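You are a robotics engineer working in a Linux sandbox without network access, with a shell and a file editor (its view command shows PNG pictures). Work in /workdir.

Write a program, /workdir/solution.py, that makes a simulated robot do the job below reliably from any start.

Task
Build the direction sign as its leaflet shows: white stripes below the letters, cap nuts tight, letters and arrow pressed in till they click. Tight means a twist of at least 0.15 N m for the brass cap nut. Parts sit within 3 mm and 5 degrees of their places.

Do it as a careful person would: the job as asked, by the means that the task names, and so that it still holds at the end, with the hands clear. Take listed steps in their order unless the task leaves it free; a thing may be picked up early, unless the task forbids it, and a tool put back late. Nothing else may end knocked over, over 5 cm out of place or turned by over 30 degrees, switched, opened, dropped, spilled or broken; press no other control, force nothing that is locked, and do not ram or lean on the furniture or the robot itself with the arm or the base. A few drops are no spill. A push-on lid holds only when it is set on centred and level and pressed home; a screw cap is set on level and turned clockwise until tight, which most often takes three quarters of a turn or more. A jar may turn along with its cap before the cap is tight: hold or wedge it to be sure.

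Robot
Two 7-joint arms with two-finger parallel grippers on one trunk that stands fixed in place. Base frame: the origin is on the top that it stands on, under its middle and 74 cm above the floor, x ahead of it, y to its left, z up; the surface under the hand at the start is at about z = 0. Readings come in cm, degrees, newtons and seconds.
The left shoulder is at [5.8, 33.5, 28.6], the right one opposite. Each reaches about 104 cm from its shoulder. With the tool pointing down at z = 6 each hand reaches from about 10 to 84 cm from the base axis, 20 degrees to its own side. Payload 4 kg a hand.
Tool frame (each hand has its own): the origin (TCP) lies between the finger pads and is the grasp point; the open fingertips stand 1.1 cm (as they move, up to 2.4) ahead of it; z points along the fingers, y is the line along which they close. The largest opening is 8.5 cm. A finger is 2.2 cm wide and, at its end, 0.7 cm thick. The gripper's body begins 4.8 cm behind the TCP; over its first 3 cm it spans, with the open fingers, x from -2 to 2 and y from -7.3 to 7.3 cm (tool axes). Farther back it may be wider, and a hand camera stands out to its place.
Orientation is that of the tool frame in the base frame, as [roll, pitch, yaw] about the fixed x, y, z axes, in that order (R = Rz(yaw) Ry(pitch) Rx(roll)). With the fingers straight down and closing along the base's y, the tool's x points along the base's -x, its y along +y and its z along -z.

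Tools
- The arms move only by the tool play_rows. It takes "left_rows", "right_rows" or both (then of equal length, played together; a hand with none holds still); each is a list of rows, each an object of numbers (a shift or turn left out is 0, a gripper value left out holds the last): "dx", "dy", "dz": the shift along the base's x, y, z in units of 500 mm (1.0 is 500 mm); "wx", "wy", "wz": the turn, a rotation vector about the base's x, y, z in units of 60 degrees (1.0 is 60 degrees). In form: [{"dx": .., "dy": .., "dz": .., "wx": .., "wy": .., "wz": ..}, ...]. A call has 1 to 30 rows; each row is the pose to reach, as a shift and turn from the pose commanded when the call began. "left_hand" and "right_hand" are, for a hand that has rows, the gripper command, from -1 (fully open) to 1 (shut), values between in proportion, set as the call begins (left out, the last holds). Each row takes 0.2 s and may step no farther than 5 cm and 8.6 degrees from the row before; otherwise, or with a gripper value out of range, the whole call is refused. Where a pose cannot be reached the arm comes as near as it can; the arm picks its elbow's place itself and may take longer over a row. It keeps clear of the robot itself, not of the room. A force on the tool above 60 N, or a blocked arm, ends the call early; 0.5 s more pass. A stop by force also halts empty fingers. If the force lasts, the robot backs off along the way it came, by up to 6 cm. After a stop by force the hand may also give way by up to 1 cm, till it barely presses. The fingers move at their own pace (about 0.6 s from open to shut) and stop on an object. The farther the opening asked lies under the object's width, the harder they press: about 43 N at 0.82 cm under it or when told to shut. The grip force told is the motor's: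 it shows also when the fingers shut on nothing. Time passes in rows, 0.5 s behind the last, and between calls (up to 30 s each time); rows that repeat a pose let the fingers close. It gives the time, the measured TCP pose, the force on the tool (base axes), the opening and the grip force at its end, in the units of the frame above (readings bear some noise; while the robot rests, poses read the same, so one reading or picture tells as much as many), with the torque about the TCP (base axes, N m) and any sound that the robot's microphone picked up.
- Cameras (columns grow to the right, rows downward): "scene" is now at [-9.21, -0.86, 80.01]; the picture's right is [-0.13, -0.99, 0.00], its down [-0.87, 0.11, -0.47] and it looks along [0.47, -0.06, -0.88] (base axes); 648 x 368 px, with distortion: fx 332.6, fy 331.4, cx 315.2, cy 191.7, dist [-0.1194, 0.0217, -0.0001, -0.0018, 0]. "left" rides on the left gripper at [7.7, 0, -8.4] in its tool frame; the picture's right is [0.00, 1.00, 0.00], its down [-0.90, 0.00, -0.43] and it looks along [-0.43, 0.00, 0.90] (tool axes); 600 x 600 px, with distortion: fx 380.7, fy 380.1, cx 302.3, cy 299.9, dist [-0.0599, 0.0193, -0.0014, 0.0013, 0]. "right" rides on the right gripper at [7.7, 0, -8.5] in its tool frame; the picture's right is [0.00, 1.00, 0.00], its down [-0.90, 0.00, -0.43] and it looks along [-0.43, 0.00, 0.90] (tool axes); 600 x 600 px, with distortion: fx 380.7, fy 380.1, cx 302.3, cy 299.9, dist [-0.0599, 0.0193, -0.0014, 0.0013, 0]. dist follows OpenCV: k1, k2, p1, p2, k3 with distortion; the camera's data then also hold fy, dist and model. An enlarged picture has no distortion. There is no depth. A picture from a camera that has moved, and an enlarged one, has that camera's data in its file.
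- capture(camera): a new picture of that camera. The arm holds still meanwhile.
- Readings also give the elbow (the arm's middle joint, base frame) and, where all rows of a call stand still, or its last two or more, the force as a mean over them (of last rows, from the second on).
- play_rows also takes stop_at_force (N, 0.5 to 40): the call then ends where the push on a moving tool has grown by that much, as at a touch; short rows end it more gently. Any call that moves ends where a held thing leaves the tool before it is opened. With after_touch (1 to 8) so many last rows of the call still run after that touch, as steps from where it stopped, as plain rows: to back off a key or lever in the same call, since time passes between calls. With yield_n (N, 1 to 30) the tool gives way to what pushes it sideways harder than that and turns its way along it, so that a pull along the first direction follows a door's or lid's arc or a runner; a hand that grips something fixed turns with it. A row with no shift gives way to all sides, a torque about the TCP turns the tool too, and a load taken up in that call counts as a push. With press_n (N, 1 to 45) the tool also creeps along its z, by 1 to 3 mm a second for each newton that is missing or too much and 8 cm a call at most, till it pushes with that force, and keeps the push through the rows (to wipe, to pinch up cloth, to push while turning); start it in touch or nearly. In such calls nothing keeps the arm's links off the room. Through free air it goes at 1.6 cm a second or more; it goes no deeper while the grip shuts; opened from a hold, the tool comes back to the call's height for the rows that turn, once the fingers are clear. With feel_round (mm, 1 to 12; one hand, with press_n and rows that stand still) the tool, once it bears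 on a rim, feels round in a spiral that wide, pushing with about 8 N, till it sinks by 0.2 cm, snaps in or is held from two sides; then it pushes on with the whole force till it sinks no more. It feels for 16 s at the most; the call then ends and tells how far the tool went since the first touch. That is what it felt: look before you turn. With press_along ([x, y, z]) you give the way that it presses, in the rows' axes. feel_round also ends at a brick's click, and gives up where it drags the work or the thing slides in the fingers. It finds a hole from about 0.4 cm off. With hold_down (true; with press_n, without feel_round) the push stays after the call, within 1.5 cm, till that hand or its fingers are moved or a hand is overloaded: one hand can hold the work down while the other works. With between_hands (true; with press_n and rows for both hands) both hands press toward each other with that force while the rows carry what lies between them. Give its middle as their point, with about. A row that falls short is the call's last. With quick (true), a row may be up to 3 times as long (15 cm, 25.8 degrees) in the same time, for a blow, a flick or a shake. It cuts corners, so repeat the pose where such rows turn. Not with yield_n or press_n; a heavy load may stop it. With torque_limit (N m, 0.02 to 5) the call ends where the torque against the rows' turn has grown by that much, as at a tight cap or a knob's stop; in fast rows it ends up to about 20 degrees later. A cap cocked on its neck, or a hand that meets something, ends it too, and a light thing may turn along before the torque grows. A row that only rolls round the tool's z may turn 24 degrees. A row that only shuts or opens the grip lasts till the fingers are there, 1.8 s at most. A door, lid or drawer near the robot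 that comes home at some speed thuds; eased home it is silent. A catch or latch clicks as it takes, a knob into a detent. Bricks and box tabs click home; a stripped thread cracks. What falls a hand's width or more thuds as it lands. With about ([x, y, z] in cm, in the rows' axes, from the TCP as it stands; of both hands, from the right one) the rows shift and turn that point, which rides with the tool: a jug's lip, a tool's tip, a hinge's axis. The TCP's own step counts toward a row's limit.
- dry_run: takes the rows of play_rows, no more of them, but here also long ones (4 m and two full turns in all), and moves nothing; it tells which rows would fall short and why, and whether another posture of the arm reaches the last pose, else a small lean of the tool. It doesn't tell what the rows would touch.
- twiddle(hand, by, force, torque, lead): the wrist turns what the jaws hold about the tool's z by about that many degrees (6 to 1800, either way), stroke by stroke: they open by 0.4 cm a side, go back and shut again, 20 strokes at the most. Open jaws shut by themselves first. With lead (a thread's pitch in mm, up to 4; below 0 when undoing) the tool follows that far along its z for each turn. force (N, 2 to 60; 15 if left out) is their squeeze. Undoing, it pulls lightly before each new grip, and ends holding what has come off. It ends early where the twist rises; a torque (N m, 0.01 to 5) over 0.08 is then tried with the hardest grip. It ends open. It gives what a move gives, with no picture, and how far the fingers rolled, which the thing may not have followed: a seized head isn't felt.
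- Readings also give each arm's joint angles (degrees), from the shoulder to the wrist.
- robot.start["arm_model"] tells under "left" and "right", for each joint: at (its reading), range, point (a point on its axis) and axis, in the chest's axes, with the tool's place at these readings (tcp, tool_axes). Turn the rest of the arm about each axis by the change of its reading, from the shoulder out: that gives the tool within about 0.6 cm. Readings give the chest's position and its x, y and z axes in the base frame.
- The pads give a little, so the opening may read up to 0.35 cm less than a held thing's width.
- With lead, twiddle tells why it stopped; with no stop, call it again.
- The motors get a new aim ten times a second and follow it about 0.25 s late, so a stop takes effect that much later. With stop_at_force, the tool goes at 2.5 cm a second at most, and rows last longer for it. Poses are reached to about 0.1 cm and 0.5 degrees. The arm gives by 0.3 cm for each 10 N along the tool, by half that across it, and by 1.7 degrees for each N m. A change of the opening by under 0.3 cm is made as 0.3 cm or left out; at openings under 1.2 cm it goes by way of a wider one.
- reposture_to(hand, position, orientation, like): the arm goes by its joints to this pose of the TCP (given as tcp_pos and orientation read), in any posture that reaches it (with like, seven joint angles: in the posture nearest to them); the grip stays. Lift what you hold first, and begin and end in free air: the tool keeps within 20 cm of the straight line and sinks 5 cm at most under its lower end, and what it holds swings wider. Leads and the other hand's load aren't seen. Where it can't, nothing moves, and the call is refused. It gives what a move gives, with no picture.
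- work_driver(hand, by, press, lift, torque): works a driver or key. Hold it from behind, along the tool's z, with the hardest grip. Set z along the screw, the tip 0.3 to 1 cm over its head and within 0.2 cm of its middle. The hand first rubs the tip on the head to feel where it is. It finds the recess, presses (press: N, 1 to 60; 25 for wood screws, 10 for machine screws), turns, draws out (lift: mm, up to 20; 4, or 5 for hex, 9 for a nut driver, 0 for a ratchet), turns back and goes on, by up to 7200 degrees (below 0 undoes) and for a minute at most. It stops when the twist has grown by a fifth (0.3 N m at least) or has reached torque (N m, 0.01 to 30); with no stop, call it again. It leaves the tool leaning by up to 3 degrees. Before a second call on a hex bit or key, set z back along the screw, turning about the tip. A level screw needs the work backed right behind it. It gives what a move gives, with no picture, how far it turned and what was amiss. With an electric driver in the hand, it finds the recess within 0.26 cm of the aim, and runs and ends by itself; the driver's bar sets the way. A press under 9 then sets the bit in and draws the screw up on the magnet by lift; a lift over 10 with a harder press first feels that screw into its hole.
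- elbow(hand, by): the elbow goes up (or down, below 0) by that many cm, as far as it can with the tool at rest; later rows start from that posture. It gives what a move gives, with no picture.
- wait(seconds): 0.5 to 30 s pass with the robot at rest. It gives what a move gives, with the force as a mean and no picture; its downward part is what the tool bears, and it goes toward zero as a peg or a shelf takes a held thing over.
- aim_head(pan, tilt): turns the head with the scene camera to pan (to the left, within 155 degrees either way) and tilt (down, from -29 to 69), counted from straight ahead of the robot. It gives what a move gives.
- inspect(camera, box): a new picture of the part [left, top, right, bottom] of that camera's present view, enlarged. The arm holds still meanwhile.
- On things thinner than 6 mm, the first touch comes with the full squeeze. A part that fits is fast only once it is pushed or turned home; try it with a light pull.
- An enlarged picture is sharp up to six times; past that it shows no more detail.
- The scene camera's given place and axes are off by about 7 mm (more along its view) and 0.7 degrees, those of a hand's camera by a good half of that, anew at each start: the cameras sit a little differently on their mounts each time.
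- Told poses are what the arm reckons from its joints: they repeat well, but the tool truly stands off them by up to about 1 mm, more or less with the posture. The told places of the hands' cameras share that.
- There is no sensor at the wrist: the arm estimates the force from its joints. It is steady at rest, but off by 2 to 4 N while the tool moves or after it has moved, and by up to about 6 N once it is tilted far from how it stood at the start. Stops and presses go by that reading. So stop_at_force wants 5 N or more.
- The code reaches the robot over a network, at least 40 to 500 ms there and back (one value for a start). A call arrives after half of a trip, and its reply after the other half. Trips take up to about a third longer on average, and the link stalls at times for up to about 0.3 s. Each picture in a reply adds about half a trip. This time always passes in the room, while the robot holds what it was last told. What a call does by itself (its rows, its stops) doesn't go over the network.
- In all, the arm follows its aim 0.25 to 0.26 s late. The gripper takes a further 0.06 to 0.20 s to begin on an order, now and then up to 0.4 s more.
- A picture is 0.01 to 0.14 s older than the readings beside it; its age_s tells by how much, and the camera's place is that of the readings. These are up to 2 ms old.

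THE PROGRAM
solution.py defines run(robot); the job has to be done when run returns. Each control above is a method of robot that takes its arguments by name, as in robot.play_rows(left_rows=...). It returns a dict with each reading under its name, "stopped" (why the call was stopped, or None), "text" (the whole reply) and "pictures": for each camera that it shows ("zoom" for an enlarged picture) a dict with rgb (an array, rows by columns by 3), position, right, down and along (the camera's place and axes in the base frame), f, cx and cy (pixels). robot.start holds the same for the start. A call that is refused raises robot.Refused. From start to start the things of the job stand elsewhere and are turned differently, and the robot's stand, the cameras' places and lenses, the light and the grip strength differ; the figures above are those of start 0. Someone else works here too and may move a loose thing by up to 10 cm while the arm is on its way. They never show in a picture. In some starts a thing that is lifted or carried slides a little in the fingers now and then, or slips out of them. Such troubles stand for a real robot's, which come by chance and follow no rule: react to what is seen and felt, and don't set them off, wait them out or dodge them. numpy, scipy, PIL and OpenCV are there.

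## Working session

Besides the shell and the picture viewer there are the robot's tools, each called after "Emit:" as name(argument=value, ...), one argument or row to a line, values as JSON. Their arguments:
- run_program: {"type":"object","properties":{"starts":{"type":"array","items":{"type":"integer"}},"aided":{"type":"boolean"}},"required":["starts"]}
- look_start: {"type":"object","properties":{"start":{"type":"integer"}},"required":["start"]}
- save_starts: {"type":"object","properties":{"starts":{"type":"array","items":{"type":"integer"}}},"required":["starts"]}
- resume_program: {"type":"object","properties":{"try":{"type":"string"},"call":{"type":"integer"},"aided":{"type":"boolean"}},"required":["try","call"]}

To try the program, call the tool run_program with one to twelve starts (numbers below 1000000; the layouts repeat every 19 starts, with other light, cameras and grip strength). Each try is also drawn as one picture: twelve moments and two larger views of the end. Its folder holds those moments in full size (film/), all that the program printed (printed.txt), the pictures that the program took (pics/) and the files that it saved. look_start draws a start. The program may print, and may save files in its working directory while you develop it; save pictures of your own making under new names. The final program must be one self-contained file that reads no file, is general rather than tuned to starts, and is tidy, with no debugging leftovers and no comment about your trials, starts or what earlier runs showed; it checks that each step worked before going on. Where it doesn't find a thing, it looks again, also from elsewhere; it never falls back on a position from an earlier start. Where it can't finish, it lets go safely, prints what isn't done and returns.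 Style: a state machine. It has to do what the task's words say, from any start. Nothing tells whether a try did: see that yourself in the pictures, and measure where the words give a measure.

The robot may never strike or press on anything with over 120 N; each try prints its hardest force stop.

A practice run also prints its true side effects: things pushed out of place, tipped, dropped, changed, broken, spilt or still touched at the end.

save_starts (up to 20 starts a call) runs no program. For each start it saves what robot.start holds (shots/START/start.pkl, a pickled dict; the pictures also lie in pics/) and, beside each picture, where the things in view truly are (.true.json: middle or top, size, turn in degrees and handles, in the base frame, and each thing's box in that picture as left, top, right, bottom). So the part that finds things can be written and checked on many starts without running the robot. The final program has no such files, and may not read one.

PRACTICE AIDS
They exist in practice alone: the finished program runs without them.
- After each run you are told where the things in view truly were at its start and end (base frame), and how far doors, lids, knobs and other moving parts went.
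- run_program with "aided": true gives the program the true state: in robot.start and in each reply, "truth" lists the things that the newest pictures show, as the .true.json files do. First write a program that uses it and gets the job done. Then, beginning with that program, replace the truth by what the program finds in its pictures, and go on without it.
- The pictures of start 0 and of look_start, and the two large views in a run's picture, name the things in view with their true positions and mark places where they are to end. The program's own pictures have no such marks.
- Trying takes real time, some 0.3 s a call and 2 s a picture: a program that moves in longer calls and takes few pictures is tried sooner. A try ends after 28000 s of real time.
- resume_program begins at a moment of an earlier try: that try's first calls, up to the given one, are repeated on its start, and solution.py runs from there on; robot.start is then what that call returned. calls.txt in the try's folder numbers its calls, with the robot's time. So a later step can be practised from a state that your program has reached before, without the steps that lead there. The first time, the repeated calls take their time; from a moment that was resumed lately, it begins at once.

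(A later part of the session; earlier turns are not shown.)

```bash
cd /workdir && cat src/55_grasps.py
```

```text
# ---------------------------------------------------------------- choosing a grasp

FINGER_PLAY = 0.8           # the fingers open this much wider than the part
FINGER_MARGIN = 0.12        # and keep this far from other things
HOVER = 4.0                 # the hand comes in from this far
MOST_TILT = 51.0
FIRST_STROKE = 135          # a nut is turned by so much before it is let go for the first time
DETOUR = 3.0                # what it costs to put a part down on the way
SWEEP = 7.0                 # a part that cannot be taken where it lies is pushed so far
DEPTHS = np.arange(-2.5, 0.95, 0.05)
OFFSETS = np.arange(-2, 3) * 0.275
# Middle, width, direction and cost of the pinches; the dear ones hold a letter by its corners.
LETTER_PINCHES = {
    "E": [((0, 0), 4.2, 0, 0), ((0, 1.2), 3.0, 90, 1), ((0, -1.2), 3.0, 90, 1)],
    "X": [((0, 0), 4.2, 0, 0), ((0, 2.0), 3.4, 90, 3), ((0, -2.0), 3.4, 90, 3)],
    "T": [((0, 0), 4.2, 0, 0), ((0, -0.5), 0.9, 90, 1), ((0, 1.65), 3.2, 90, 1.5)],
    "W": [((0, 0), 4.2, 0, 0), ((0, 2.0), 5.2, 90, 3)],
    "C": [((0.3, 0), 4.2, 0, 0), ((0, 1.25), 3.2, 90, 2), ((0, -1.25), 3.2, 90, 2)],
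    "arrow": [((-1.2, 0), 1.2, 0, 0), ((0, 0), 5.2, 90, 2), ((0.3, 0), 3.8, 0, 3)]}


class Pinch:
    """Two opposite faces of a part that the fingers can hold, from the given angles round their normal."""

    def __init__(self, shape, origin, width, angles, rotation=np.eye(4), offsets=(0,), cost=0.0, margin=FINGER_MARGIN):
        self.frame = shift(*origin) @ rotation @ spin(y=180)
        self.width, self.angles, self.offsets, self.cost, self.margin = width, angles, offsets, cost, margin
        x, z = (values.ravel() for values in np.meshgrid(np.arange(-2.45, 2.5, 0.1), np.arange(-1.45, 1.5, 0.1)))
        self.faces = [np.c_[x, z][shape.gap(apply(self.frame, np.c_[x, np.full(len(x), side * (width / 2 - 0.08)), z])) < 0.01]
                      for side in (-1, 1)]
        self.best = self.area(0, 0, DEPTHS[-1])

    def area(self, angle, offset, depth):
        """How much of the smaller face the pads cover; nothing, if they do not press against each other."""
        cosine, sine = math.cos(math.radians(angle)), math.sin(math.radians(angle))
        one, other = (face[(np.abs(face @ (cosine, -sine) - offset) < FINGER_WIDTH / 2) & (face @ (sine, cosine) < depth), 0]
                      for face in self.faces)
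        count = min(len(one), len(other))
        return count if count and min(one.max(), other.max()) - max(one.min(), other.min()) > 0.15 else 0

    def depths(self, frame, angle, gap):
        """For each of the offsets, how far past the faces' middle the fingertips may go."""
        x = np.unique(np.add.outer(self.offsets, np.linspace(-0.5, 0.5, 9) * FINGER_WIDTH).round(3))
        outer = FINGER_PLAY / 2 + FINGER_THICKNESS + 0.25 * np.maximum(-DEPTHS, 0)
        y = np.array([-1, 1])[:, None, None] * (self.width / 2 + np.array([0, 0.5, 1])[:, None] * outer)
        points = np.stack(np.broadcast_arrays(x[:, None, None], y.reshape(6, -1), DEPTHS), axis=-1)
        blocked = (gap(apply(frame @ self.frame @ spin(y=angle), points)) < self.margin).any(axis=1)
        limits = np.where(blocked.any(axis=1), DEPTHS[blocked.argmax(axis=1)] - 0.05, DEPTHS[-1])
        return {offset: limits[np.abs(x - offset) < FINGER_WIDTH / 2 + 0.01].min() for offset in self.offsets}


class Grasp:
    def __init__(self, pinch, angle, offset, depth, flipped):
        self.pinch, self.angle, self.offset, self.depth, self.flipped = pinch, angle, offset, depth, flipped
        self.width = pinch.width
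        self.tool = (pinch.frame @ spin(y=angle) @ shift(x=offset, z=depth - finger_reach(pinch.width))
                     @ spin(z=180 * flipped))
        self.quality = min(1.0, pinch.area(angle, offset, depth) / pinch.best)


def pinches_of(kind):
    shape = SHAPES[kind]
    slight, any_way = (0, 12, -12, 24, -24), (0, 15, -15, 30, -30, 45, -45, 90, -90, 135, -135, 180)
    steep = (62, -62) + any_way[5:]
    if kind == "barrel":
        return [Pinch(shape, (0, 0, 0.9), 1.88, any_way[:7], offsets=OFFSETS)]
    if kind == "nut":
        return [Pinch(shape, (0, 0, 0.6), NUT_WIDTH, any_way, offsets=OFFSETS)]
    if kind == "I":
        return [Pinch(shape, (0, 0, 0.6), 4.2, any_way + (40, -40, 50, -50), offsets=np.arange(-4, 5) * 0.1375, margin=0.0),
                Pinch(shape, (0, 0, 0.6), 1.2, slight + steep, spin(z=90), cost=1.0),
                Pinch(shape, (0, 0, 0.6), 1.2, (0, 180), spin(y=90) @ spin(z=90), cost=1.0)]
    if kind in LETTERS:
        return [Pinch(shape, (*middle, 0.6), width, slight + steep, spin(z=yaw), 1.5 * OFFSETS, cost)
                for middle, width, yaw, cost in LETTER_PINCHES[kind]]
    return [Pinch(shape, (along, 0, 0.3), 5.8, slight, cost=abs(along) / 3) for along in (0, 3, -3, 6, -6)]


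PINCHES = {kind: pinches_of(kind) for kind in (*LETTERS, *ROW_ACROSS, *ROUND)}


class Transfer:
    """One hand takes a part from one pose to another; the poses are the ones that the grasp refers to."""

    def __init__(self, hand, grasp, start, goal, cost):
        self.hand, self.grasp, self.start, self.goal, self.cost = hand, grasp, start, goal, cost


class Planner:
    """Finds transfers for a part. What it works out for one pose is kept for the next search."""

    def __init__(self, body, bench, part, hidden):
        self.body, self.bench, self.part = body, bench, part
        self.hidden = hidden        # points of the table that no picture has shown
        self.known = {}

    def gap(self, points):
        return self.bench.gap(points, self.part)

    def remembered(self, key, work_out):
            self.known[key] = work_out()

    def hand_fits(self, hand, tool, opening, roll):
        """The arm's posture at a tool pose and its cost, if the hand is clear of the things there
        and can roll on by so much."""
        if self.body.arms[hand].span(tool) is None:
            return None, math.inf
        spheres = hand_spheres(opening)
        gaps = self.gap(apply(tool, spheres[:, :3])) - spheres[:, 3]
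        if gaps.min() < 0.2:
            return None, math.inf
        poses = [tool @ shift(z=-HOVER), shift(z=HOVER + 2) @ tool] + [tool @ spin(z=angle) for angle in range(0, roll + 1, 27)]
        posture, cost = self.body.reach(hand, poses, opening=opening)
        return posture, cost + max(0.0, 1.5 - gaps.min())

    def options(self, frames, pinch, angle):
        """The poses in which a pinch can be had from an angle, with the tool's tilt and the depths."""
        found = []
        for frame in frames:
            tilt = angle_between((frame @ pinch.frame @ spin(y=angle))[:3, 2], -UP)
            if tilt < MOST_TILT:
                key = (frame.round(3).tobytes(), id(pinch), angle)
                found.append((frame, tilt, self.remembered(key, lambda: pinch.depths(frame, angle, self.gap)), key))
        return found

    def transfer(self, starts, goals, straight=False, leeway=0.0, limit=math.inf, least=0.25):
        """The best transfer between any of the poses that costs less than the limit. The fingers may
        go so much leeway deeper than there is room for at the goal."""
        best = None
        ways = [(pinch.cost + abs(angle) / 60, pinch, angle) for pinch in PINCHES[self.part.kind]
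                for angle in pinch.angles if not (straight and angle)]
        for base, pinch, angle in sorted(ways, key=lambda way: way[0]):
            if base >= limit:
                break
            picks = self.options(starts, pinch, angle)
            places = self.options(goals, pinch, angle) if any(pinch.area(angle, *depth) >= least * pinch.best for pick in picks for depth in pick[2].items()) else []
            pairs = []
            for pick in picks:
                for place in places:
                    depths = [(offset, round(min(pick[2][offset], place[2][offset] + leeway), 2)) for offset in pinch.offsets]
                    grasps = [self.remembered((id(pinch), angle, *depth), lambda: [Grasp(pinch, angle, *depth, flipped) for flipped in (0, 1)])
                              for depth in depths if not (straight and depth[0])]
                    both = max(grasps, key=lambda pair: pair[0].quality - 0.1 * abs(pair[0].offset))
                    if both[0].quality >= least:
                        cost = base + 6 * (1 - both[0].quality) ** 2 + (pick[1] + place[1]) / 40
                        pairs += [(cost, grasp, pick, place) for grasp in both]
            for cost, grasp, pick, place in sorted(pairs, key=lambda pair: pair[0]):
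                if cost >= limit:
                    break
                for hand in HANDS:
                    ends = []
                    for (frame, _, _, key), roll in ((pick, 0), (place, FIRST_STROKE * straight)):
                        ends.append(self.remembered((hand, grasp.flipped, key), lambda: self.hand_fits(
                            hand, frame @ grasp.tool, grasp.width + FINGER_PLAY, roll)))
                        if ends[-1][0] is None:
                            break
                    else:
                        total = cost + ends[0][1] + ends[1][1] + np.abs(ends[0][0] - ends[1][0]).max() / 300
                        if total < limit:
                            best, limit = Transfer(hand, grasp, pick[0], place[0], total), total
        return best

    def resting_poses(self, spot, rests):
        """For each way to put the part down at a spot, the poses that a grasp may refer to."""
        for rest in rests:
            for yaw in range(0, 360, 30) if self.part.kind not in ROUND or abs(rest[2, 2]) < 0.5 else (0,):
                frame = pose(spot) @ spin(z=yaw) @ rest
                if self.gap(apply(shift(z=0.3) @ frame, self.part.shape.edges[:, :3])).min() > 0.25:
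                    yield equivalents(self.part.kind, frame)

    def free_spots(self):
        """Places on the table with room round them, the ones that both hands reach best first."""
        x, y = (values.ravel() for values in np.meshgrid(np.arange(14, 58, 2.0), np.arange(-50, 51, 2.0)))
        spots = np.c_[x, y, np.zeros(len(x))]
        ring = np.pad(circle(1, corners=12), ((0, 0), (0, 1)))
        radius = min(self.part.shape.radius, 3.2) + 1.8
        round_about = spots[:, None] + np.concatenate([ring * radius, ring * radius / 2, [(0, 0, 0)]]) + (0, 0, 0.7)
        free = (self.gap(round_about).min(axis=1) > 0.69) & (self.body.room.gap(spots + (0, 0, 12)) > 6)
        free &= self.body.room.on_table(spots, 8)
        free &= (np.linalg.norm(spots[:, None, :2] - self.hidden[:, :2], axis=2) > 3).all(axis=1)
        awkward = sum(np.abs(np.linalg.norm(spots[:, :2] - arm.shoulder[:2], axis=1) - 45) ** 2 for arm in self.body.arms.values())
        chosen = []
        for spot in spots[free][np.argsort(awkward[free])]:
            if all(np.linalg.norm(spot - other) > 7 for other in chosen):
                chosen.append(spot)
        return chosen[:14]

    def by_way_of_table(self, starts, goals, straight, leeway, limit):
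        """The first of two transfers that get the part to its goal by way of a spot on the table."""
        best, rest = None, resting(self.part.shape, (1, 0, 0) if self.part.kind == "I" else -UP)
        for spot in self.free_spots():
            for between in self.resting_poses(spot, [rest]):
                second = self.transfer(between, goals, straight, leeway, limit)
                first = second and self.transfer(starts, between, limit=limit - second.cost, least=0.15)
                if first:
                    best, limit = first, first.cost + second.cost
                    best.cost = limit
            if best:
                break
        return best

    def turn_up(self, starts):
        """A transfer to the table that brings a part that has fallen over nearer to upright: to a stable pose,
        else to one from which it topples the right way."""
        usual, leaning, rare = LYING[self.part.kind]
        toppling = [resting(self.part.shape, (*side, -0.09)) for side in circle(1, corners=4)]
        tilt = angle_between(starts[0][:3, 2], UP)
        for rests, spot in itertools.product((usual[:1] + rare, leaning + toppling), self.free_spots()[:3]):
            rests = [rest for rest in rests if 45 < tilt - angle_between(rest[:3, 2], UP) < 100]
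            best = self.transfer(starts, sum(self.resting_poses(spot, rests), []), least=0.15)
            if best:
                return best
        return None

    def sweep(self):
        """A hand and the poses through which its shut fingers push the part toward the open table.
        A letter that stands on edge is pushed over onto its pins."""
        part, spots = self.part, np.array(self.free_spots() or [(35, 0, 0)])
        points = apply(part.frame, part.shape.edges[:, :3])
        on_edge = part.kind in LETTERS and part.kind != "I" and abs(part.frame[2, 2]) < 0.5
        level = points[:, 2].min() + (0.6 * np.ptp(points[:, 2]) if on_edge else 0.4)
        finger = np.concatenate([prism.edges[:, :3] for prism in SHAPES["finger"].prisms[:2]])
        tips = np.concatenate([finger, finger * (1, -1, 1)]) + (0, 0, finger_reach(0))
        spheres, options = hand_spheres(0), []
        for way in np.pad(circle(1, corners=16), ((0, 0), (0, 1))):
            if self.gap(points + 0.3 * UP + np.linspace(1, SWEEP, 7)[:, None, None] * way).min() > 0.1:
                left = np.linalg.norm(spots - part.middle - SWEEP * way, axis=1).min() + 60 * on_edge * (way @ part.frame[:3, 2])
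                options += [(left + 2 * lean.any() + (yaw % 180 == 0), way, lean, math.degrees(math.atan2(way[1], way[0])) + yaw)
                            for lean in np.r_[[(0, 0)], circle(22, corners=8)] for yaw in range(0, 360, 90)]
        for _, way, lean, yaw in sorted(options, key=lambda option: option[0]):
            tool = spin(*lean) @ pointing_down((0, 0, 0), yaw)
            tool = pose(part.middle * (1, 1, 0) - tool[:3, 2] * (1, 1, 0) * finger_reach(0)) @ tool
            tool = shift(z=level - apply(tool, tips)[:, 2].min()) @ tool
            backs = np.arange(0, part.shape.radius + 4, 0.2)
            gaps = part.shape.gap(apply(inverse(part.frame), apply(tool, tips) - backs[:, None, None] * way)).min(axis=1)
            back = backs[gaps < 0.4].max(initial=0) + 0.2
            path = [pose(way * (along - back)) @ tool for along in np.linspace(0, SWEEP + 0.6, 6)]
            path = [path[0] @ shift(z=-HOVER)] + path
            if all(self.gap(apply(step, tips)).min() > 0.15 and (self.gap(apply(step, spheres[:, :3])) - spheres[:, 3]).min() > 0.2 for step in path):
                cost, hand = min((self.body.reach(hand, path, opening=0)[1], hand) for hand in HANDS)
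                if cost < math.inf:
                    return hand, path
        raise Trouble(f"the {part.kind} can be neither taken nor pushed from where it lies")

    def plan(self, goals, straight=False, leeway=0.0):
        """The next transfer, or None if the part cannot be taken as it lies, and whether it ends at one of the goals."""
        kind = self.part.kind
        starts = equivalents(kind, self.part.frame)
        if kind in KIT and kind not in ("barrel", "I") and self.part.frame[2, 2] < 0.5:
            return self.turn_up(starts), False
        goals = [frame for goal in goals for frame in equivalents(kind, goal)]
        direct = self.transfer(starts, goals, straight, leeway)
        if direct is None and self.transfer(starts, starts, least=0.3) is None:
            return None, False
        if direct is None or direct.cost > DETOUR + 3:
            detour = self.by_way_of_table(starts, goals, straight, leeway, direct.cost - DETOUR if direct else math.inf)
            if detour:
                return detour, False
        if direct is None:
            raise Trouble(f"there is no way to take the {kind} to its place")
        return direct, True
```

```bash
cd /workdir && cat src/80_job.py
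```

```text
# ---------------------------------------------------------------- the job

ROLL_STEP, PRESS_FORCE, PLATE_PULL = 22.5, 45, 4.7
NUT_GRIP = 0.3 + finger_reach(NUT_WIDTH)       # the TCP's height over a nut's seat while it is turned
MOST_TROUBLES, SPARE_TRIES = 30, 8


def load_spheres(shape, held):
    """Spheres round a held part, in the tool frame."""
    if shape.radius < 4:
        return np.array([(*apply(held, shape.middle), shape.radius)])
    return np.array([(*apply(held, (x, y, 0.3)), 2.0) for x in np.linspace(-12.6, 12.6, 10) for y in (-1.5, 1.5)])


class Job:
    """A state machine: each state is a method that returns the next one, or raises Trouble."""

    def __init__(self, robot):
        self.body, self.bench = Body(robot), Bench()
        self.eyes = Eyes(self.body, self.bench)
        self.watcher = Watcher(self.eyes)
        self.hand = HANDS[0]
        self.ready = False
        self.troubles, self.last_trouble, self.surveyed_at = 0, None, 0
        self.tries = dict.fromkeys(ORDER, 0)
        self.faults, self.reviewed = [], set()
        self.begin(None)

    def begin(self, part):
        """Forgets all about the last part."""
        self.part = part
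        self.transfer = self.first_view = self.axis = None
        self.seat = None            # where the part is going, relative to the plate
        self.held = None            # its pose in the tool frame while the fingers have it
        self.placed = False         # it has been let go at its seat
        self.fast = False           # it has been turned tight or pressed home
        self.misses = self.efforts = self.to_turn = self.body.clicks = 0

    def run(self, state):
        while state:
            DEBUG_STEP(self, state)
            try:
                state = state()
            except Exception as trouble:
                DEBUG; isinstance(trouble, Trouble) or DEBUG("CRASH", __import__("traceback").format_exc())
                DEBUG("TROUBLE", trouble, self.body.tool(self.hand)[:3, 3].round(1), self.body.opening(self.hand))
                self.last_trouble = str(trouble)
                self.troubles += 1
                if self.troubles > MOST_TROUBLES + 4:
                    break
                state = self.recover
        self.report()

    def report(self):
        faults = self.faults + [f"{len(self.bench.free_seats(kind))} {kind} not built in" for kind in self.bench.to_do()]
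        print(f"Not done: {'; '.join(faults)}. The last trouble: {self.last_trouble}." if faults else "The sign is built.")
        DEBUG; print("troubles", self.troubles)

    def tool_for(self, height):
        """The tool pose at which the held part is so far above its goal."""
        return shift(z=height) @ self.transfer.goal @ inverse(self.held)

    def height(self):
        return (self.body.tool(self.hand) - self.tool_for(0))[2, 3]

    def planner(self):
        return Planner(self.body, self.bench, self.part, self.eyes.grid[self.eyes.unseen])

    def plan(self):
        """Works out how to take the part; returns the state to go on with."""
        kind, plate = self.part.kind, self.bench.plate.frame
        self.transfer, final = self.planner().plan([plate @ seat for seat in self.bench.free_seats(kind)], kind == "nut", 0.57 * (kind == "I"))
        if self.transfer is None:
            return self.sweep
        self.hand = self.transfer.hand
        self.seat = min(self.bench.free_seats(kind), key=lambda seat: distance(plate @ seat, self.transfer.goal)) if final else None
        DEBUG("plan", kind, self.part.middle.round(1), self.hand, "final" if final else "by way of", self.transfer.goal[:3, 3].round(1), round(angle_between(self.transfer.goal[:3, 2], UP)), "cost", round(self.transfer.cost, 1), "grasp", self.transfer.grasp.width, self.transfer.grasp.angle, round(self.transfer.grasp.offset, 2), self.transfer.grasp.depth, round(self.transfer.grasp.quality, 2))
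        return self.take

    # ---- finding and taking a part

    def set_up(self):
        self.eyes.set_up()
        self.ready = True
        return self.make_room

    def nut_postures(self, seat):
        """The ways in which a hand can stand round a nut in a seat and turn it, with their costs."""
        ways = []
        for hand, yaw in itertools.product(HANDS, range(0, 360, 30)):
            tool = pointing_down(seat[:3, 3] + NUT_GRIP * UP, yaw)
            rolled = [tool @ spin(z=angle) for angle in range(0, FIRST_STROKE + 1, 27)]
            _, cost = self.body.reach(hand, [shift(z=HOVER) @ tool] + rolled, opening=NUT_WIDTH + FINGER_PLAY)
            ways += [(cost, hand, tool)] * math.isfinite(cost)
        return ways

    def make_room(self):
        """If the plate lies too close to the robot for all nuts to be turned, pulls it off a little by a stud."""
        body, plate = self.body, self.bench.plate

        def room(frame):
            return min(3, *(len(self.nut_postures(frame @ seat)) for seat in seats("nut")))

        before, options = room(plate.frame), []
        for stud in STUDS if before < 3 else ():
            moved = plate.frame @ shift(*PLATE_PULL * unit(stud))
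            pushed = [part for part in self.bench.fixtures + self.bench.loose
                      if plate.shape.gap(apply(inverse(moved) @ part.frame, part.shape.edges[:, :3])).min() < 0.3]
            gain = room(moved) - before - sum(0.6 if part in self.bench.loose else 3 for part in pushed)
            for hand, yaw in itertools.product(HANDS, range(0, 360, 45)) if gain > 0 else ():
                tool = pointing_down(apply(plate.frame, (*stud, STUD_TOP - 1.5 + finger_reach(0))), yaw)
                poses = [shift(z=HOVER) @ tool, tool, moved @ inverse(plate.frame) @ tool]
                options.append((body.reach(hand, poses, opening=3)[1] - 5 * gain, hand, poses))
        cost, hand, poses = min(options, key=lambda option: option[0], default=(math.inf, None, None))
        DEBUG("room", before, cost, hand, poses and (poses[2] - poses[1])[:3, 3])
        if math.isfinite(cost):
            self.hand = hand
            body.travel(hand, poses[0], poses[1:], 3)
            if body.line(hand, poses[1], step=0.5, stop_at_force=10) or abs(body.grip(hand, 0, 1) - 0.5) > 0.3:
                raise Trouble("the fingers missed the plate's stud")
            for _ in range(2):
                body.line(hand, shift(*(poses[2] - body.tool(hand))[:2, 3]) @ body.aims[hand], step=0.4, stop_at_force=30)
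            body.grip(hand, 3)
            self.let_go()
            self.eyes.survey()
        return self.choose

    def choose(self):
        """Picks the next part in the leaflet's order. A letter that cannot be done is left out."""
        self.begin(None)
        if self.troubles > MOST_TROUBLES:
            return self.finish
        tired = [kind for kind in self.bench.to_do() if self.tries[kind] > SPARE_TRIES + 2 * KIT.get(kind, 1)]
        kind = next((kind for kind in self.bench.to_do() if not (kind in LETTERS and kind in tired)), None)
        if kind is None or kind in tired:
            return self.review
        self.tries[kind] += 1
        if self.troubles >= self.surveyed_at + 3:
            self.surveyed_at = self.troubles
            self.eyes.survey()
        parts = self.eyes.hunt(kind)
        if not parts:
            self.tries[kind] += SPARE_TRIES
            raise Trouble(f"no {kind} was found")
        here = self.body.tool(self.hand)[:3, 3]
        self.begin(min(parts, key=lambda part: (part.failures, part.worth < 0.4, np.linalg.norm(part.middle - here))))
        with contextlib.suppress(Trouble):
            self.plan()
        return self.look

    def look(self):
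        """Finds the part anew from above and plans its way from where it really lies."""
        yaw = yaw_of(self.transfer.start @ self.transfer.grasp.tool if self.transfer else self.body.tool(self.hand))
        self.part, self.first_view = self.watcher.find_again(self.part, self.hand, yaw)
        if self.part is None:
            return self.choose
        self.seat = self.bench.seat_of(self.part)
        if self.seat is not None:
            self.bench.loose.remove(self.part)
            self.placed = True
            return self.check
        return self.plan()

    def sweep(self):
        """Pushes a part that cannot be taken as it lies to where there is more room."""
        body, (self.hand, path) = self.body, self.planner().sweep()
        DEBUG("sweep", self.part.middle.round(1), self.hand, path[1][:3, 3].round(1), path[-1][:3, 3].round(1), path[1][:3, 2].round(2))
        body.travel(self.hand, path[0], path[1:], 0)
        if body.line(self.hand, path[1], step=0.5, stop_at_force=10):
            raise Trouble("the fingers touched something")
        body.line(self.hand, path[-1], step=0.5, stop_at_force=12)
        self.part.frame = pose((body.tool(self.hand) - path[1])[:3, 3]) @ self.part.frame
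        body.move(self.hand, pose(0.1 * (path[1] - path[-1])[:3, 3]) @ body.tool(self.hand))
        self.let_go()
        return self.choose

    def take(self):
        body, hand, part, grasp = self.body, self.hand, self.part, self.transfer.grasp
        tool = self.transfer.start @ grasp.tool
        body.travel(hand, tool @ shift(z=-HOVER), [tool], grasp.width + FINGER_PLAY)
        frame = self.watcher.refine(hand, part, self.transfer.start, self.first_view)
        if frame is None:
            raise Trouble(f"the {part.kind} is not where it was")
        change = twist_between(self.transfer.start, frame)
        part.frame = self.transfer.start = frame
        depth = grasp.pinch.depths(frame, grasp.angle, lambda points: self.bench.gap(points, part))[grasp.offset]
        if np.linalg.norm(change[:3]) > 0.6 or np.linalg.norm(change[3:]) > 5 or depth < grasp.depth - 0.16:
            self.misses += 1
            if self.misses > 3:
                raise Trouble(f"the pictures do not agree on how the {part.kind} lies")
            return self.plan()
        self.misses = 0
        grasp = self.transfer.grasp = Grasp(grasp.pinch, grasp.angle, grasp.offset, min(depth, grasp.depth), grasp.flipped)
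        tool = frame @ grasp.tool
        body.move(hand, tool @ shift(z=-HOVER), tool @ shift(z=-2.2), step=2)
        if body.line(hand, tool, step=0.5, stop_at_force=10):
            raise Trouble("the fingers touched something")
        body.grip(hand, 0, 1)
        DEBUG("gripped", body.opening(hand), body.reading[hand + "_finger_force"], body.force(hand), twist_between(tool, body.tool(hand)).round(3))
        if not self.holding():
            raise Trouble(f"the fingers missed the {part.kind}")
        self.bench.loose.remove(part)
        self.hold(inverse(grasp.tool))
        body.rise(hand)
        return self.put_down if self.seat is None else self.aim

    def hold(self, held):
        self.held = held
        self.body.arms[self.hand].load = np.zeros((0, 4)) if held is None else load_spheres(self.part.shape, held)

    def holding(self):
        return abs(self.body.opening(self.hand) - self.transfer.grasp.width + 0.1) < 0.4

    def check_held(self):
        """Finds how the part lies in the fingers; returns the picture."""
        body, hand, part = self.body, self.hand, self.part
        picture = body.view_of(hand, apply(body.tool(hand) @ self.held, part.shape.middle), part.shape.radius + 1.5)
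        held = self.watcher.in_hand(hand, part, self.held, picture) if self.holding() else None
        if held is None:
            raise Trouble(f"the {part.kind} is not in the fingers as it should be")
        self.hold(held)
        return self.with_load(picture)

    def with_load(self, picture):
        picture.cover.append((self.part.shape, self.body.tool(self.hand) @ self.held))
        return picture

    def let_go(self):
        """Opens the fingers if they grip something, and backs off along them."""
        body, hand = self.body, self.hand
        if body.reading[hand + "_finger_force"] > 8 and body.opening(hand) > 0.1:
            body.grip(hand, body.opening(hand) + FINGER_PLAY, 2)
        self.hold(None)
        body.line(hand, body.tool(hand) @ shift(z=-HOVER), step=1.5)

    def set_down(self, tool):
        """Lowers the part to a tool pose, or till it touches, and leaves it there."""
        self.body.line(self.hand, tool, step=0.3, stop_at_force=8)
        self.part.frame = self.body.tool(self.hand) @ self.held
        self.bench.loose.append(self.part)
        self.let_go()
        return self.choose

    def put_down(self):
        """Puts the part on the table, from where it can be taken in a better way."""
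        self.body.travel(self.hand, self.tool_for(3), [self.tool_for(0)])
        self.check_held()
        self.body.move(self.hand, self.tool_for(2))
        return self.set_down(self.tool_for(0))

    # ---- building it in

    def stations(self):
        """Poses near the goal from which the camera sees the sign past the held part: for a slat, one for each end."""
        body, hand, plate = self.body, self.hand, self.bench.plate.frame
        over = self.tool_for(entry_depth(self.part.kind))
        if self.part.kind not in ROW_ACROSS:
            return [shift(z=8 if body.reach(hand, [shift(z=8) @ over, over])[0] is not None else 3) @ over]
        sign, options = self.bench.whole_sign(), []
        for x, y in itertools.product((-14, -8, 0, 8, 14), (-10, 10)):
            tool = shift(z=10) @ over @ shift(x, y)
            posture, _ = body.reach(hand, [tool, over], TRAVEL_FLOOR)
            if posture is not None:
                view = body.foreseen(hand, tool, posture)
                points = sign.edges_seen_from(apply(inverse(plate), view.eye))[0]
                points = points[view.shows(apply(plate, points), [(self.part.shape, tool @ self.held)], 0.3)]
                options.append(([np.sum(np.linalg.norm(points - apply(self.seat, (along, 0, 0)), axis=1) < 4) * view.scale(
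                    apply(plate @ self.seat, (along, 0, 0))) for along in (-STUD_ALONG, STUD_ALONG)], tool))
        return [max(options, key=lambda option: option[0][end], default=(0, shift(z=3) @ over))[1] for end in (0, 1)]

    def aim(self):
        """Finds the held part and its seat in the same pictures."""
        body, hand, kind = self.body, self.hand, self.part.kind
        pictures = []
        for station in self.stations():
            body.travel(hand, station, [self.tool_for(entry_depth(kind) + 2), self.tool_for(0)])
            self.check_held()
            pictures.append(self.with_load(body.picture(hand)))
        if not self.watcher.locate_sign(pictures, (0.6, 0.4) + COARSE_TO_FINE):
            return self.follow_sign
        self.set_goal(self.bench.plate.frame @ self.seat)
        body.move(hand, self.tool_for(entry_depth(kind) + 2))
        body.rest(hand)
        close = self.check_held()
        pictures.append(self.with_load(body.picture(hand)))
        if not self.watcher.locate_sign(pictures, COARSE_TO_FINE[2:]):
            return self.follow_sign
        self.set_goal(self.watcher.locate_seat(kind, self.seat, [pictures[-1], close]))
        return self.insert

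    def set_goal(self, seat):
        """Of the ways in which the part fits its seat, it keeps the one that was planned."""
        self.transfer.goal = min(equivalents(self.part.kind, seat), key=lambda frame: np.linalg.norm(twist_between(frame, self.transfer.goal)[3:]))

    def follow_sign(self):
        """The sign is not where it was: finds it again from the head."""
        self.misses += 1
        self.eyes.find_plate()
        if self.misses > 2:
            raise Trouble("the sign does not look as it should")
        self.set_goal(self.bench.plate.frame @ self.seat)
        return self.aim

    def insert(self):
        body, hand, kind = self.body, self.hand, self.part.kind
        above = self.tool_for(entry_depth(kind) + 0.4)
        body.move(hand, above, step=1)
        body.trim(hand, above)
        DEBUG("over the seat", twist_between(above, body.tool(hand)).round(3), body.force(hand))
        stopped = body.line(hand, self.tool_for(release_height(kind)), step=0.2, stop_at_force=10)
        DEBUG("inserted", kind, "height", round(self.height(), 3), bool(stopped), body.force(hand), twist_between(self.tool_for(self.height()), body.tool(hand)).round(3))
        if stopped and not self.gone_in() and kind != "nut":
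            self.feel()
        if self.gone_in():
            return self.start_thread if kind == "nut" else self.release
        self.misses += 1
        if self.misses > 3:
            raise Trouble(f"the {kind} does not go in")
        return self.aim

    def gone_in(self):
        kind = self.part.kind
        if not self.holding():
            raise Trouble(f"the {kind} has left the fingers")
        return self.height() < (entry_depth(kind) + 0.15 if kind == "nut" else 1.5 if kind == "barrel" else release_height(kind) + 0.25)

    def feel(self):
        """Feels round for the holes with a light push, and goes on into them."""
        body, hand, kind = self.body, self.hand, self.part.kind
        body.play(hand, [body.aims[hand]] * 2, press_n=9, feel_round=3, press_along=[0, 0, -1])
        DEBUG("felt", round(self.height(), 3), body.force(hand), twist_between(self.tool_for(self.height()), body.tool(hand)).round(3))
        if release_height(kind) + 0.1 < self.height() < entry_depth(kind) - 0.2:
            body.line(hand, shift(z=release_height(kind) - self.height()) @ body.tool(hand), step=0.2, stop_at_force=10)

    def release(self):
        self.placed = True
        self.let_go()
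        return self.check

    def check(self):
        """Looks whether the part is in its seat, and has it made fast if it still has to be."""
        kind, seat = self.part.kind, self.bench.plate.frame @ self.seat
        near = distance(self.body.tool(self.hand), seat) < 12
        height = self.watcher.seated(self.hand, kind, self.seat) if near else None
        if height is None:
            self.hand, _ = self.watcher.find_sign(self.hand)
            seat = self.bench.plate.frame @ self.seat
            self.hand = self.watcher.view_from_above(seat[:3, 3], 20, self.hand, yaw_of(self.body.tool(self.hand)))
            height = self.watcher.seated(self.hand, kind, self.seat)
        if height is None:
            self.part.frame, self.placed = seat, False
            self.watcher.find_again(self.part, self.hand, yaw_of(self.body.tool(self.hand)))
            raise Trouble(f"the {kind} is not in its seat")
        if kind in LETTERS:
            self.fast = self.efforts > 0 and height < 0.1 and (self.body.clicks > 0 or self.efforts > 2)
        if (kind in LETTERS or kind == "nut") and not self.fast:
            self.efforts += 1
            if self.efforts <= 3:
                return self.press if kind in LETTERS else self.return_to_nut
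            if not (kind in LETTERS and self.body.clicks):
                self.faults.append(f"the {kind} is in place but not fast")
        self.bench.built.append(Part(kind, self.seat))
        return self.choose

    # ---- nuts

    def start_thread(self):
        """Turns the nut on its stud with a light push, until it can be let go."""
        body, hand = self.body, self.hand
        tool = body.tool(hand)
        about = pose(apply(tool, self.held[:3, 3]))
        self.placed = True
        self.hold(None)
        if body.line(hand, *(shift(z=-0.15) @ about @ spin(z=-angle) @ inverse(about) @ tool for angle in np.linspace(0, FIRST_STROKE, 18))):
            raise Trouble("the hand was stopped at the nut")
        self.axis, self.to_turn = about[:3, 3], 360 * NUT_TURNS - FIRST_STROKE
        return self.tighten

    def return_to_nut(self):
        """Brings a hand back round a nut that is on its stud."""
        body, ways = self.body, self.nut_postures(self.bench.plate.frame @ self.seat)
        if not ways:
            raise Trouble("no hand gets round the nut")
        _, self.hand, tool = min(ways, key=lambda way: way[0] + 4 * (self.efforts % 2 == (way[1] != self.hand)))
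        body.travel(self.hand, shift(z=HOVER) @ tool, [tool], NUT_WIDTH + FINGER_PLAY)
        height = self.watcher.seated(self.hand, "nut", self.seat)
        self.axis = apply(self.bench.plate.frame, self.seat[:3, 3])
        if height is None or body.line(self.hand, self.at_nut(yaw_of(tool)), step=0.5, stop_at_force=10):
            raise Trouble("the fingers do not get round the nut")
        self.to_turn = 360 * max(height / NUT_PITCH, 1)
        return self.tighten

    def at_nut(self, yaw):
        """The tool pose for turning the nut."""
        return pointing_down((*self.axis[:2], (self.bench.plate.frame @ self.seat)[2, 3] + NUT_GRIP), yaw)

    def roll_room(self, tool, way):
        """The angles through which the hand can roll from a pose where it stands, one for each row."""
        arm = self.body.arms[self.hand]
        posture, angles = self.body.posture(self.hand), []
        least = min(4, arm.limit_room(posture) - 0.5)
        for angle in way * ROLL_STEP * np.arange(1, 12):
            wrist = max(abs(posture[6]), 130)
            (posture,), (reached,) = arm.settle(posture, tool @ spin(z=angle))
            if (not reached or arm.limit_room(posture) < least or abs(posture[6]) > wrist
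                    or self.body.clearance(self.hand, posture, None, False)[0] < 0.3):
                break
            angles.append(angle)
        return angles

    def roll(self, way, most=360):
        """Rolls the hand about the nut's axis, clockwise with the thread's lead or back; returns by how much."""
        body, hand = self.body, self.hand
        tool = self.at_nut(yaw_of(body.aims[hand]))
        angles = self.roll_room(tool, way)[:math.ceil(most / ROLL_STEP)]
        rolled = [tool @ spin(z=angle) @ shift(z=max(angle, 0) / 360 * NUT_PITCH) for angle in angles]
        if body.play(hand, subdivide(body.aims[hand], [tool]) + rolled):
            raise Trouble("the hand was stopped at the nut")
        DEBUG("roll", way * len(angles) * ROLL_STEP, body.posture(hand).round(), (body.tool(hand) - tool)[:3, 3].round(2), body.force(hand), body.reading[hand + "_ft_torque"][2], level=2)
        return len(angles) * ROLL_STEP

    def tighten(self):
        """Turns the nut with the hardest grip until a further full turn no longer lowers it."""
        body, hand = self.body, self.hand
        wanted, before = self.to_turn, math.inf
        body.grip(hand, NUT_WIDTH + FINGER_PLAY, 1)
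        self.roll(-1)
        for _ in range(6):
            while wanted > 0:
                if abs(body.grip(hand, 0, 1) - NUT_WIDTH) > 0.4:
                    raise Trouble("the nut is not between the fingers")
                turned = self.roll(1, max(wanted, 2 * ROLL_STEP))
                if turned < 2 * ROLL_STEP:
                    raise Trouble("there is no room to turn the nut")
                wanted -= turned
                body.grip(hand, NUT_WIDTH + FINGER_PLAY, 1)
                self.roll(-1)
            height = self.watcher.seated(hand, "nut", self.seat)
            if height is None:
                raise Trouble("the nut is not on its stud")
            if before - height < NUT_PITCH / 2 and height < 0.25:
                self.fast = True
                return self.release
            wanted, before = 360, height
        raise Trouble("the nut does not come tight")

    # ---- letters

    def press(self):
        """Presses a letter home with the shut fingertips, between its pins."""
        body, pins = self.body, np.array(LETTERS[self.part.kind][2])
        frame = self.bench.plate.frame @ self.seat
        top = apply(frame, (*pins.mean(axis=0), LETTER_THICKNESS)) + finger_reach(0) * UP
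        line = heading(frame) + math.degrees(math.atan2(*(pins[1] - pins[0])[::-1]))
        solid = self.part.shape.prisms[0].across(pins.mean(axis=0)) < 0.1       # else the fingertips have to span the hollow
        yaws = [yaw_of(body.tool(self.hand))] * bool(solid) + [line, line + 180]
        options = []
        for hand, yaw in itertools.product(HANDS, yaws):
            tool = pointing_down(top, yaw)
            _, cost = body.reach(hand, [shift(z=2) @ tool, shift(z=-2) @ tool], opening=0)
            away = np.linalg.norm(twist_between(body.tool(hand), tool)[3:]) / 60 + 3 * (hand != self.hand)
            options.append((cost + away, hand, tool))
        _, hand, tool = min(options, key=lambda option: option[0])
        self.hand = hand
        body.travel(hand, shift(z=2) @ tool, [tool], 0)
        body.trim(hand, shift(z=2) @ tool, 0.1)
        body.line(hand, tool, step=0.3, stop_at_force=8)
        DEBUG("touch", (body.tool(hand) - tool)[:3, 3].round(3), body.force(hand))
        if (body.tool(hand) - tool)[2, 3] > 0.6:
            raise Trouble("something lies over the letter")
        body.play(hand, [body.aims[hand]] * 12, press_n=PRESS_FORCE)
        if not body.clicks and self.efforts > 1:
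            body.line(hand, shift(z=-0.3) @ body.aims[hand], step=0.05)
        DEBUG("pressed", (body.tool(hand) - tool)[:3, 3].round(3), body.force(hand), body.clicks)
        body.move(hand, shift(z=1) @ tool, step=1)
        body.move(hand, shift(z=HOVER - 1) @ tool, opening=5)
        return self.check

    # ---- when a step has not worked, and the end

    def recover(self):
        """Gets the hand clear, and goes on from what is known."""
        body, hand, part = self.body, self.hand, self.part
        if self.held is not None:
            body.grip(hand, 0, 2)
            if self.holding():
                return self.put_back
            self.hold(None)
            part.frame = shift(*body.tool(hand)[:2, 3])
            self.placed = self.seat is not None and distance(part.frame, self.bench.plate.frame @ self.seat) < 6
            body.rise(hand)
            if not self.placed:
                self.watcher.find_again(part, hand, yaw_of(body.tool(hand)))
        elif body.raised(hand, body.tool(hand))[2, 3] > body.tool(hand)[2, 3] + 0.1:
            self.let_go()
        if self.troubles > MOST_TROUBLES:
            return self.finish
        if part is not None:
            part.failures += 1
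        return self.check if self.placed else self.choose if self.ready else self.set_up

    def put_back(self):
        """Returns the part to where it was taken from; if that has failed, sets it down on the spot."""
        self.efforts += 1
        self.part.failures += 1
        if self.efforts > 2:
            return self.set_down(shift(z=-apply(self.body.tool(self.hand) @ self.held, self.part.shape.corners)[:, 2].min()) @ self.body.tool(self.hand))
        tool = self.transfer.start @ self.transfer.grasp.tool
        self.body.travel(self.hand, self.body.raised(self.hand, tool), [tool])
        return self.set_down(tool)

    def review(self):
        """Looks over the whole sign; a nut or letter that does not show in its place is checked from close by."""
        if self.bench.built:
            self.hand, picture = self.watcher.find_sign(self.hand)
            for part in self.bench.built:
                key = part.frame.tobytes()
                if part.kind in (*LETTERS, "nut") and key not in self.reviewed and not self.watcher.shows_built(picture, part):
                    self.reviewed.add(key)
                    self.bench.built.remove(part)
                    self.begin(part)
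                    self.seat, self.placed, self.fast, self.efforts, self.body.clicks = part.frame, True, True, 1, 1
                    return self.check
        return self.finish

    def finish(self):
        for hand in HANDS:
            self.body.park(hand)
        return None


def run(robot):
    DEBUG; robot = DebugRobot(robot)
    DEBUG; return DEBUG_RUN(robot, None if DEBUG_RESUME else Job(robot))
    job = Job(robot)
    job.run(job.set_up)
```

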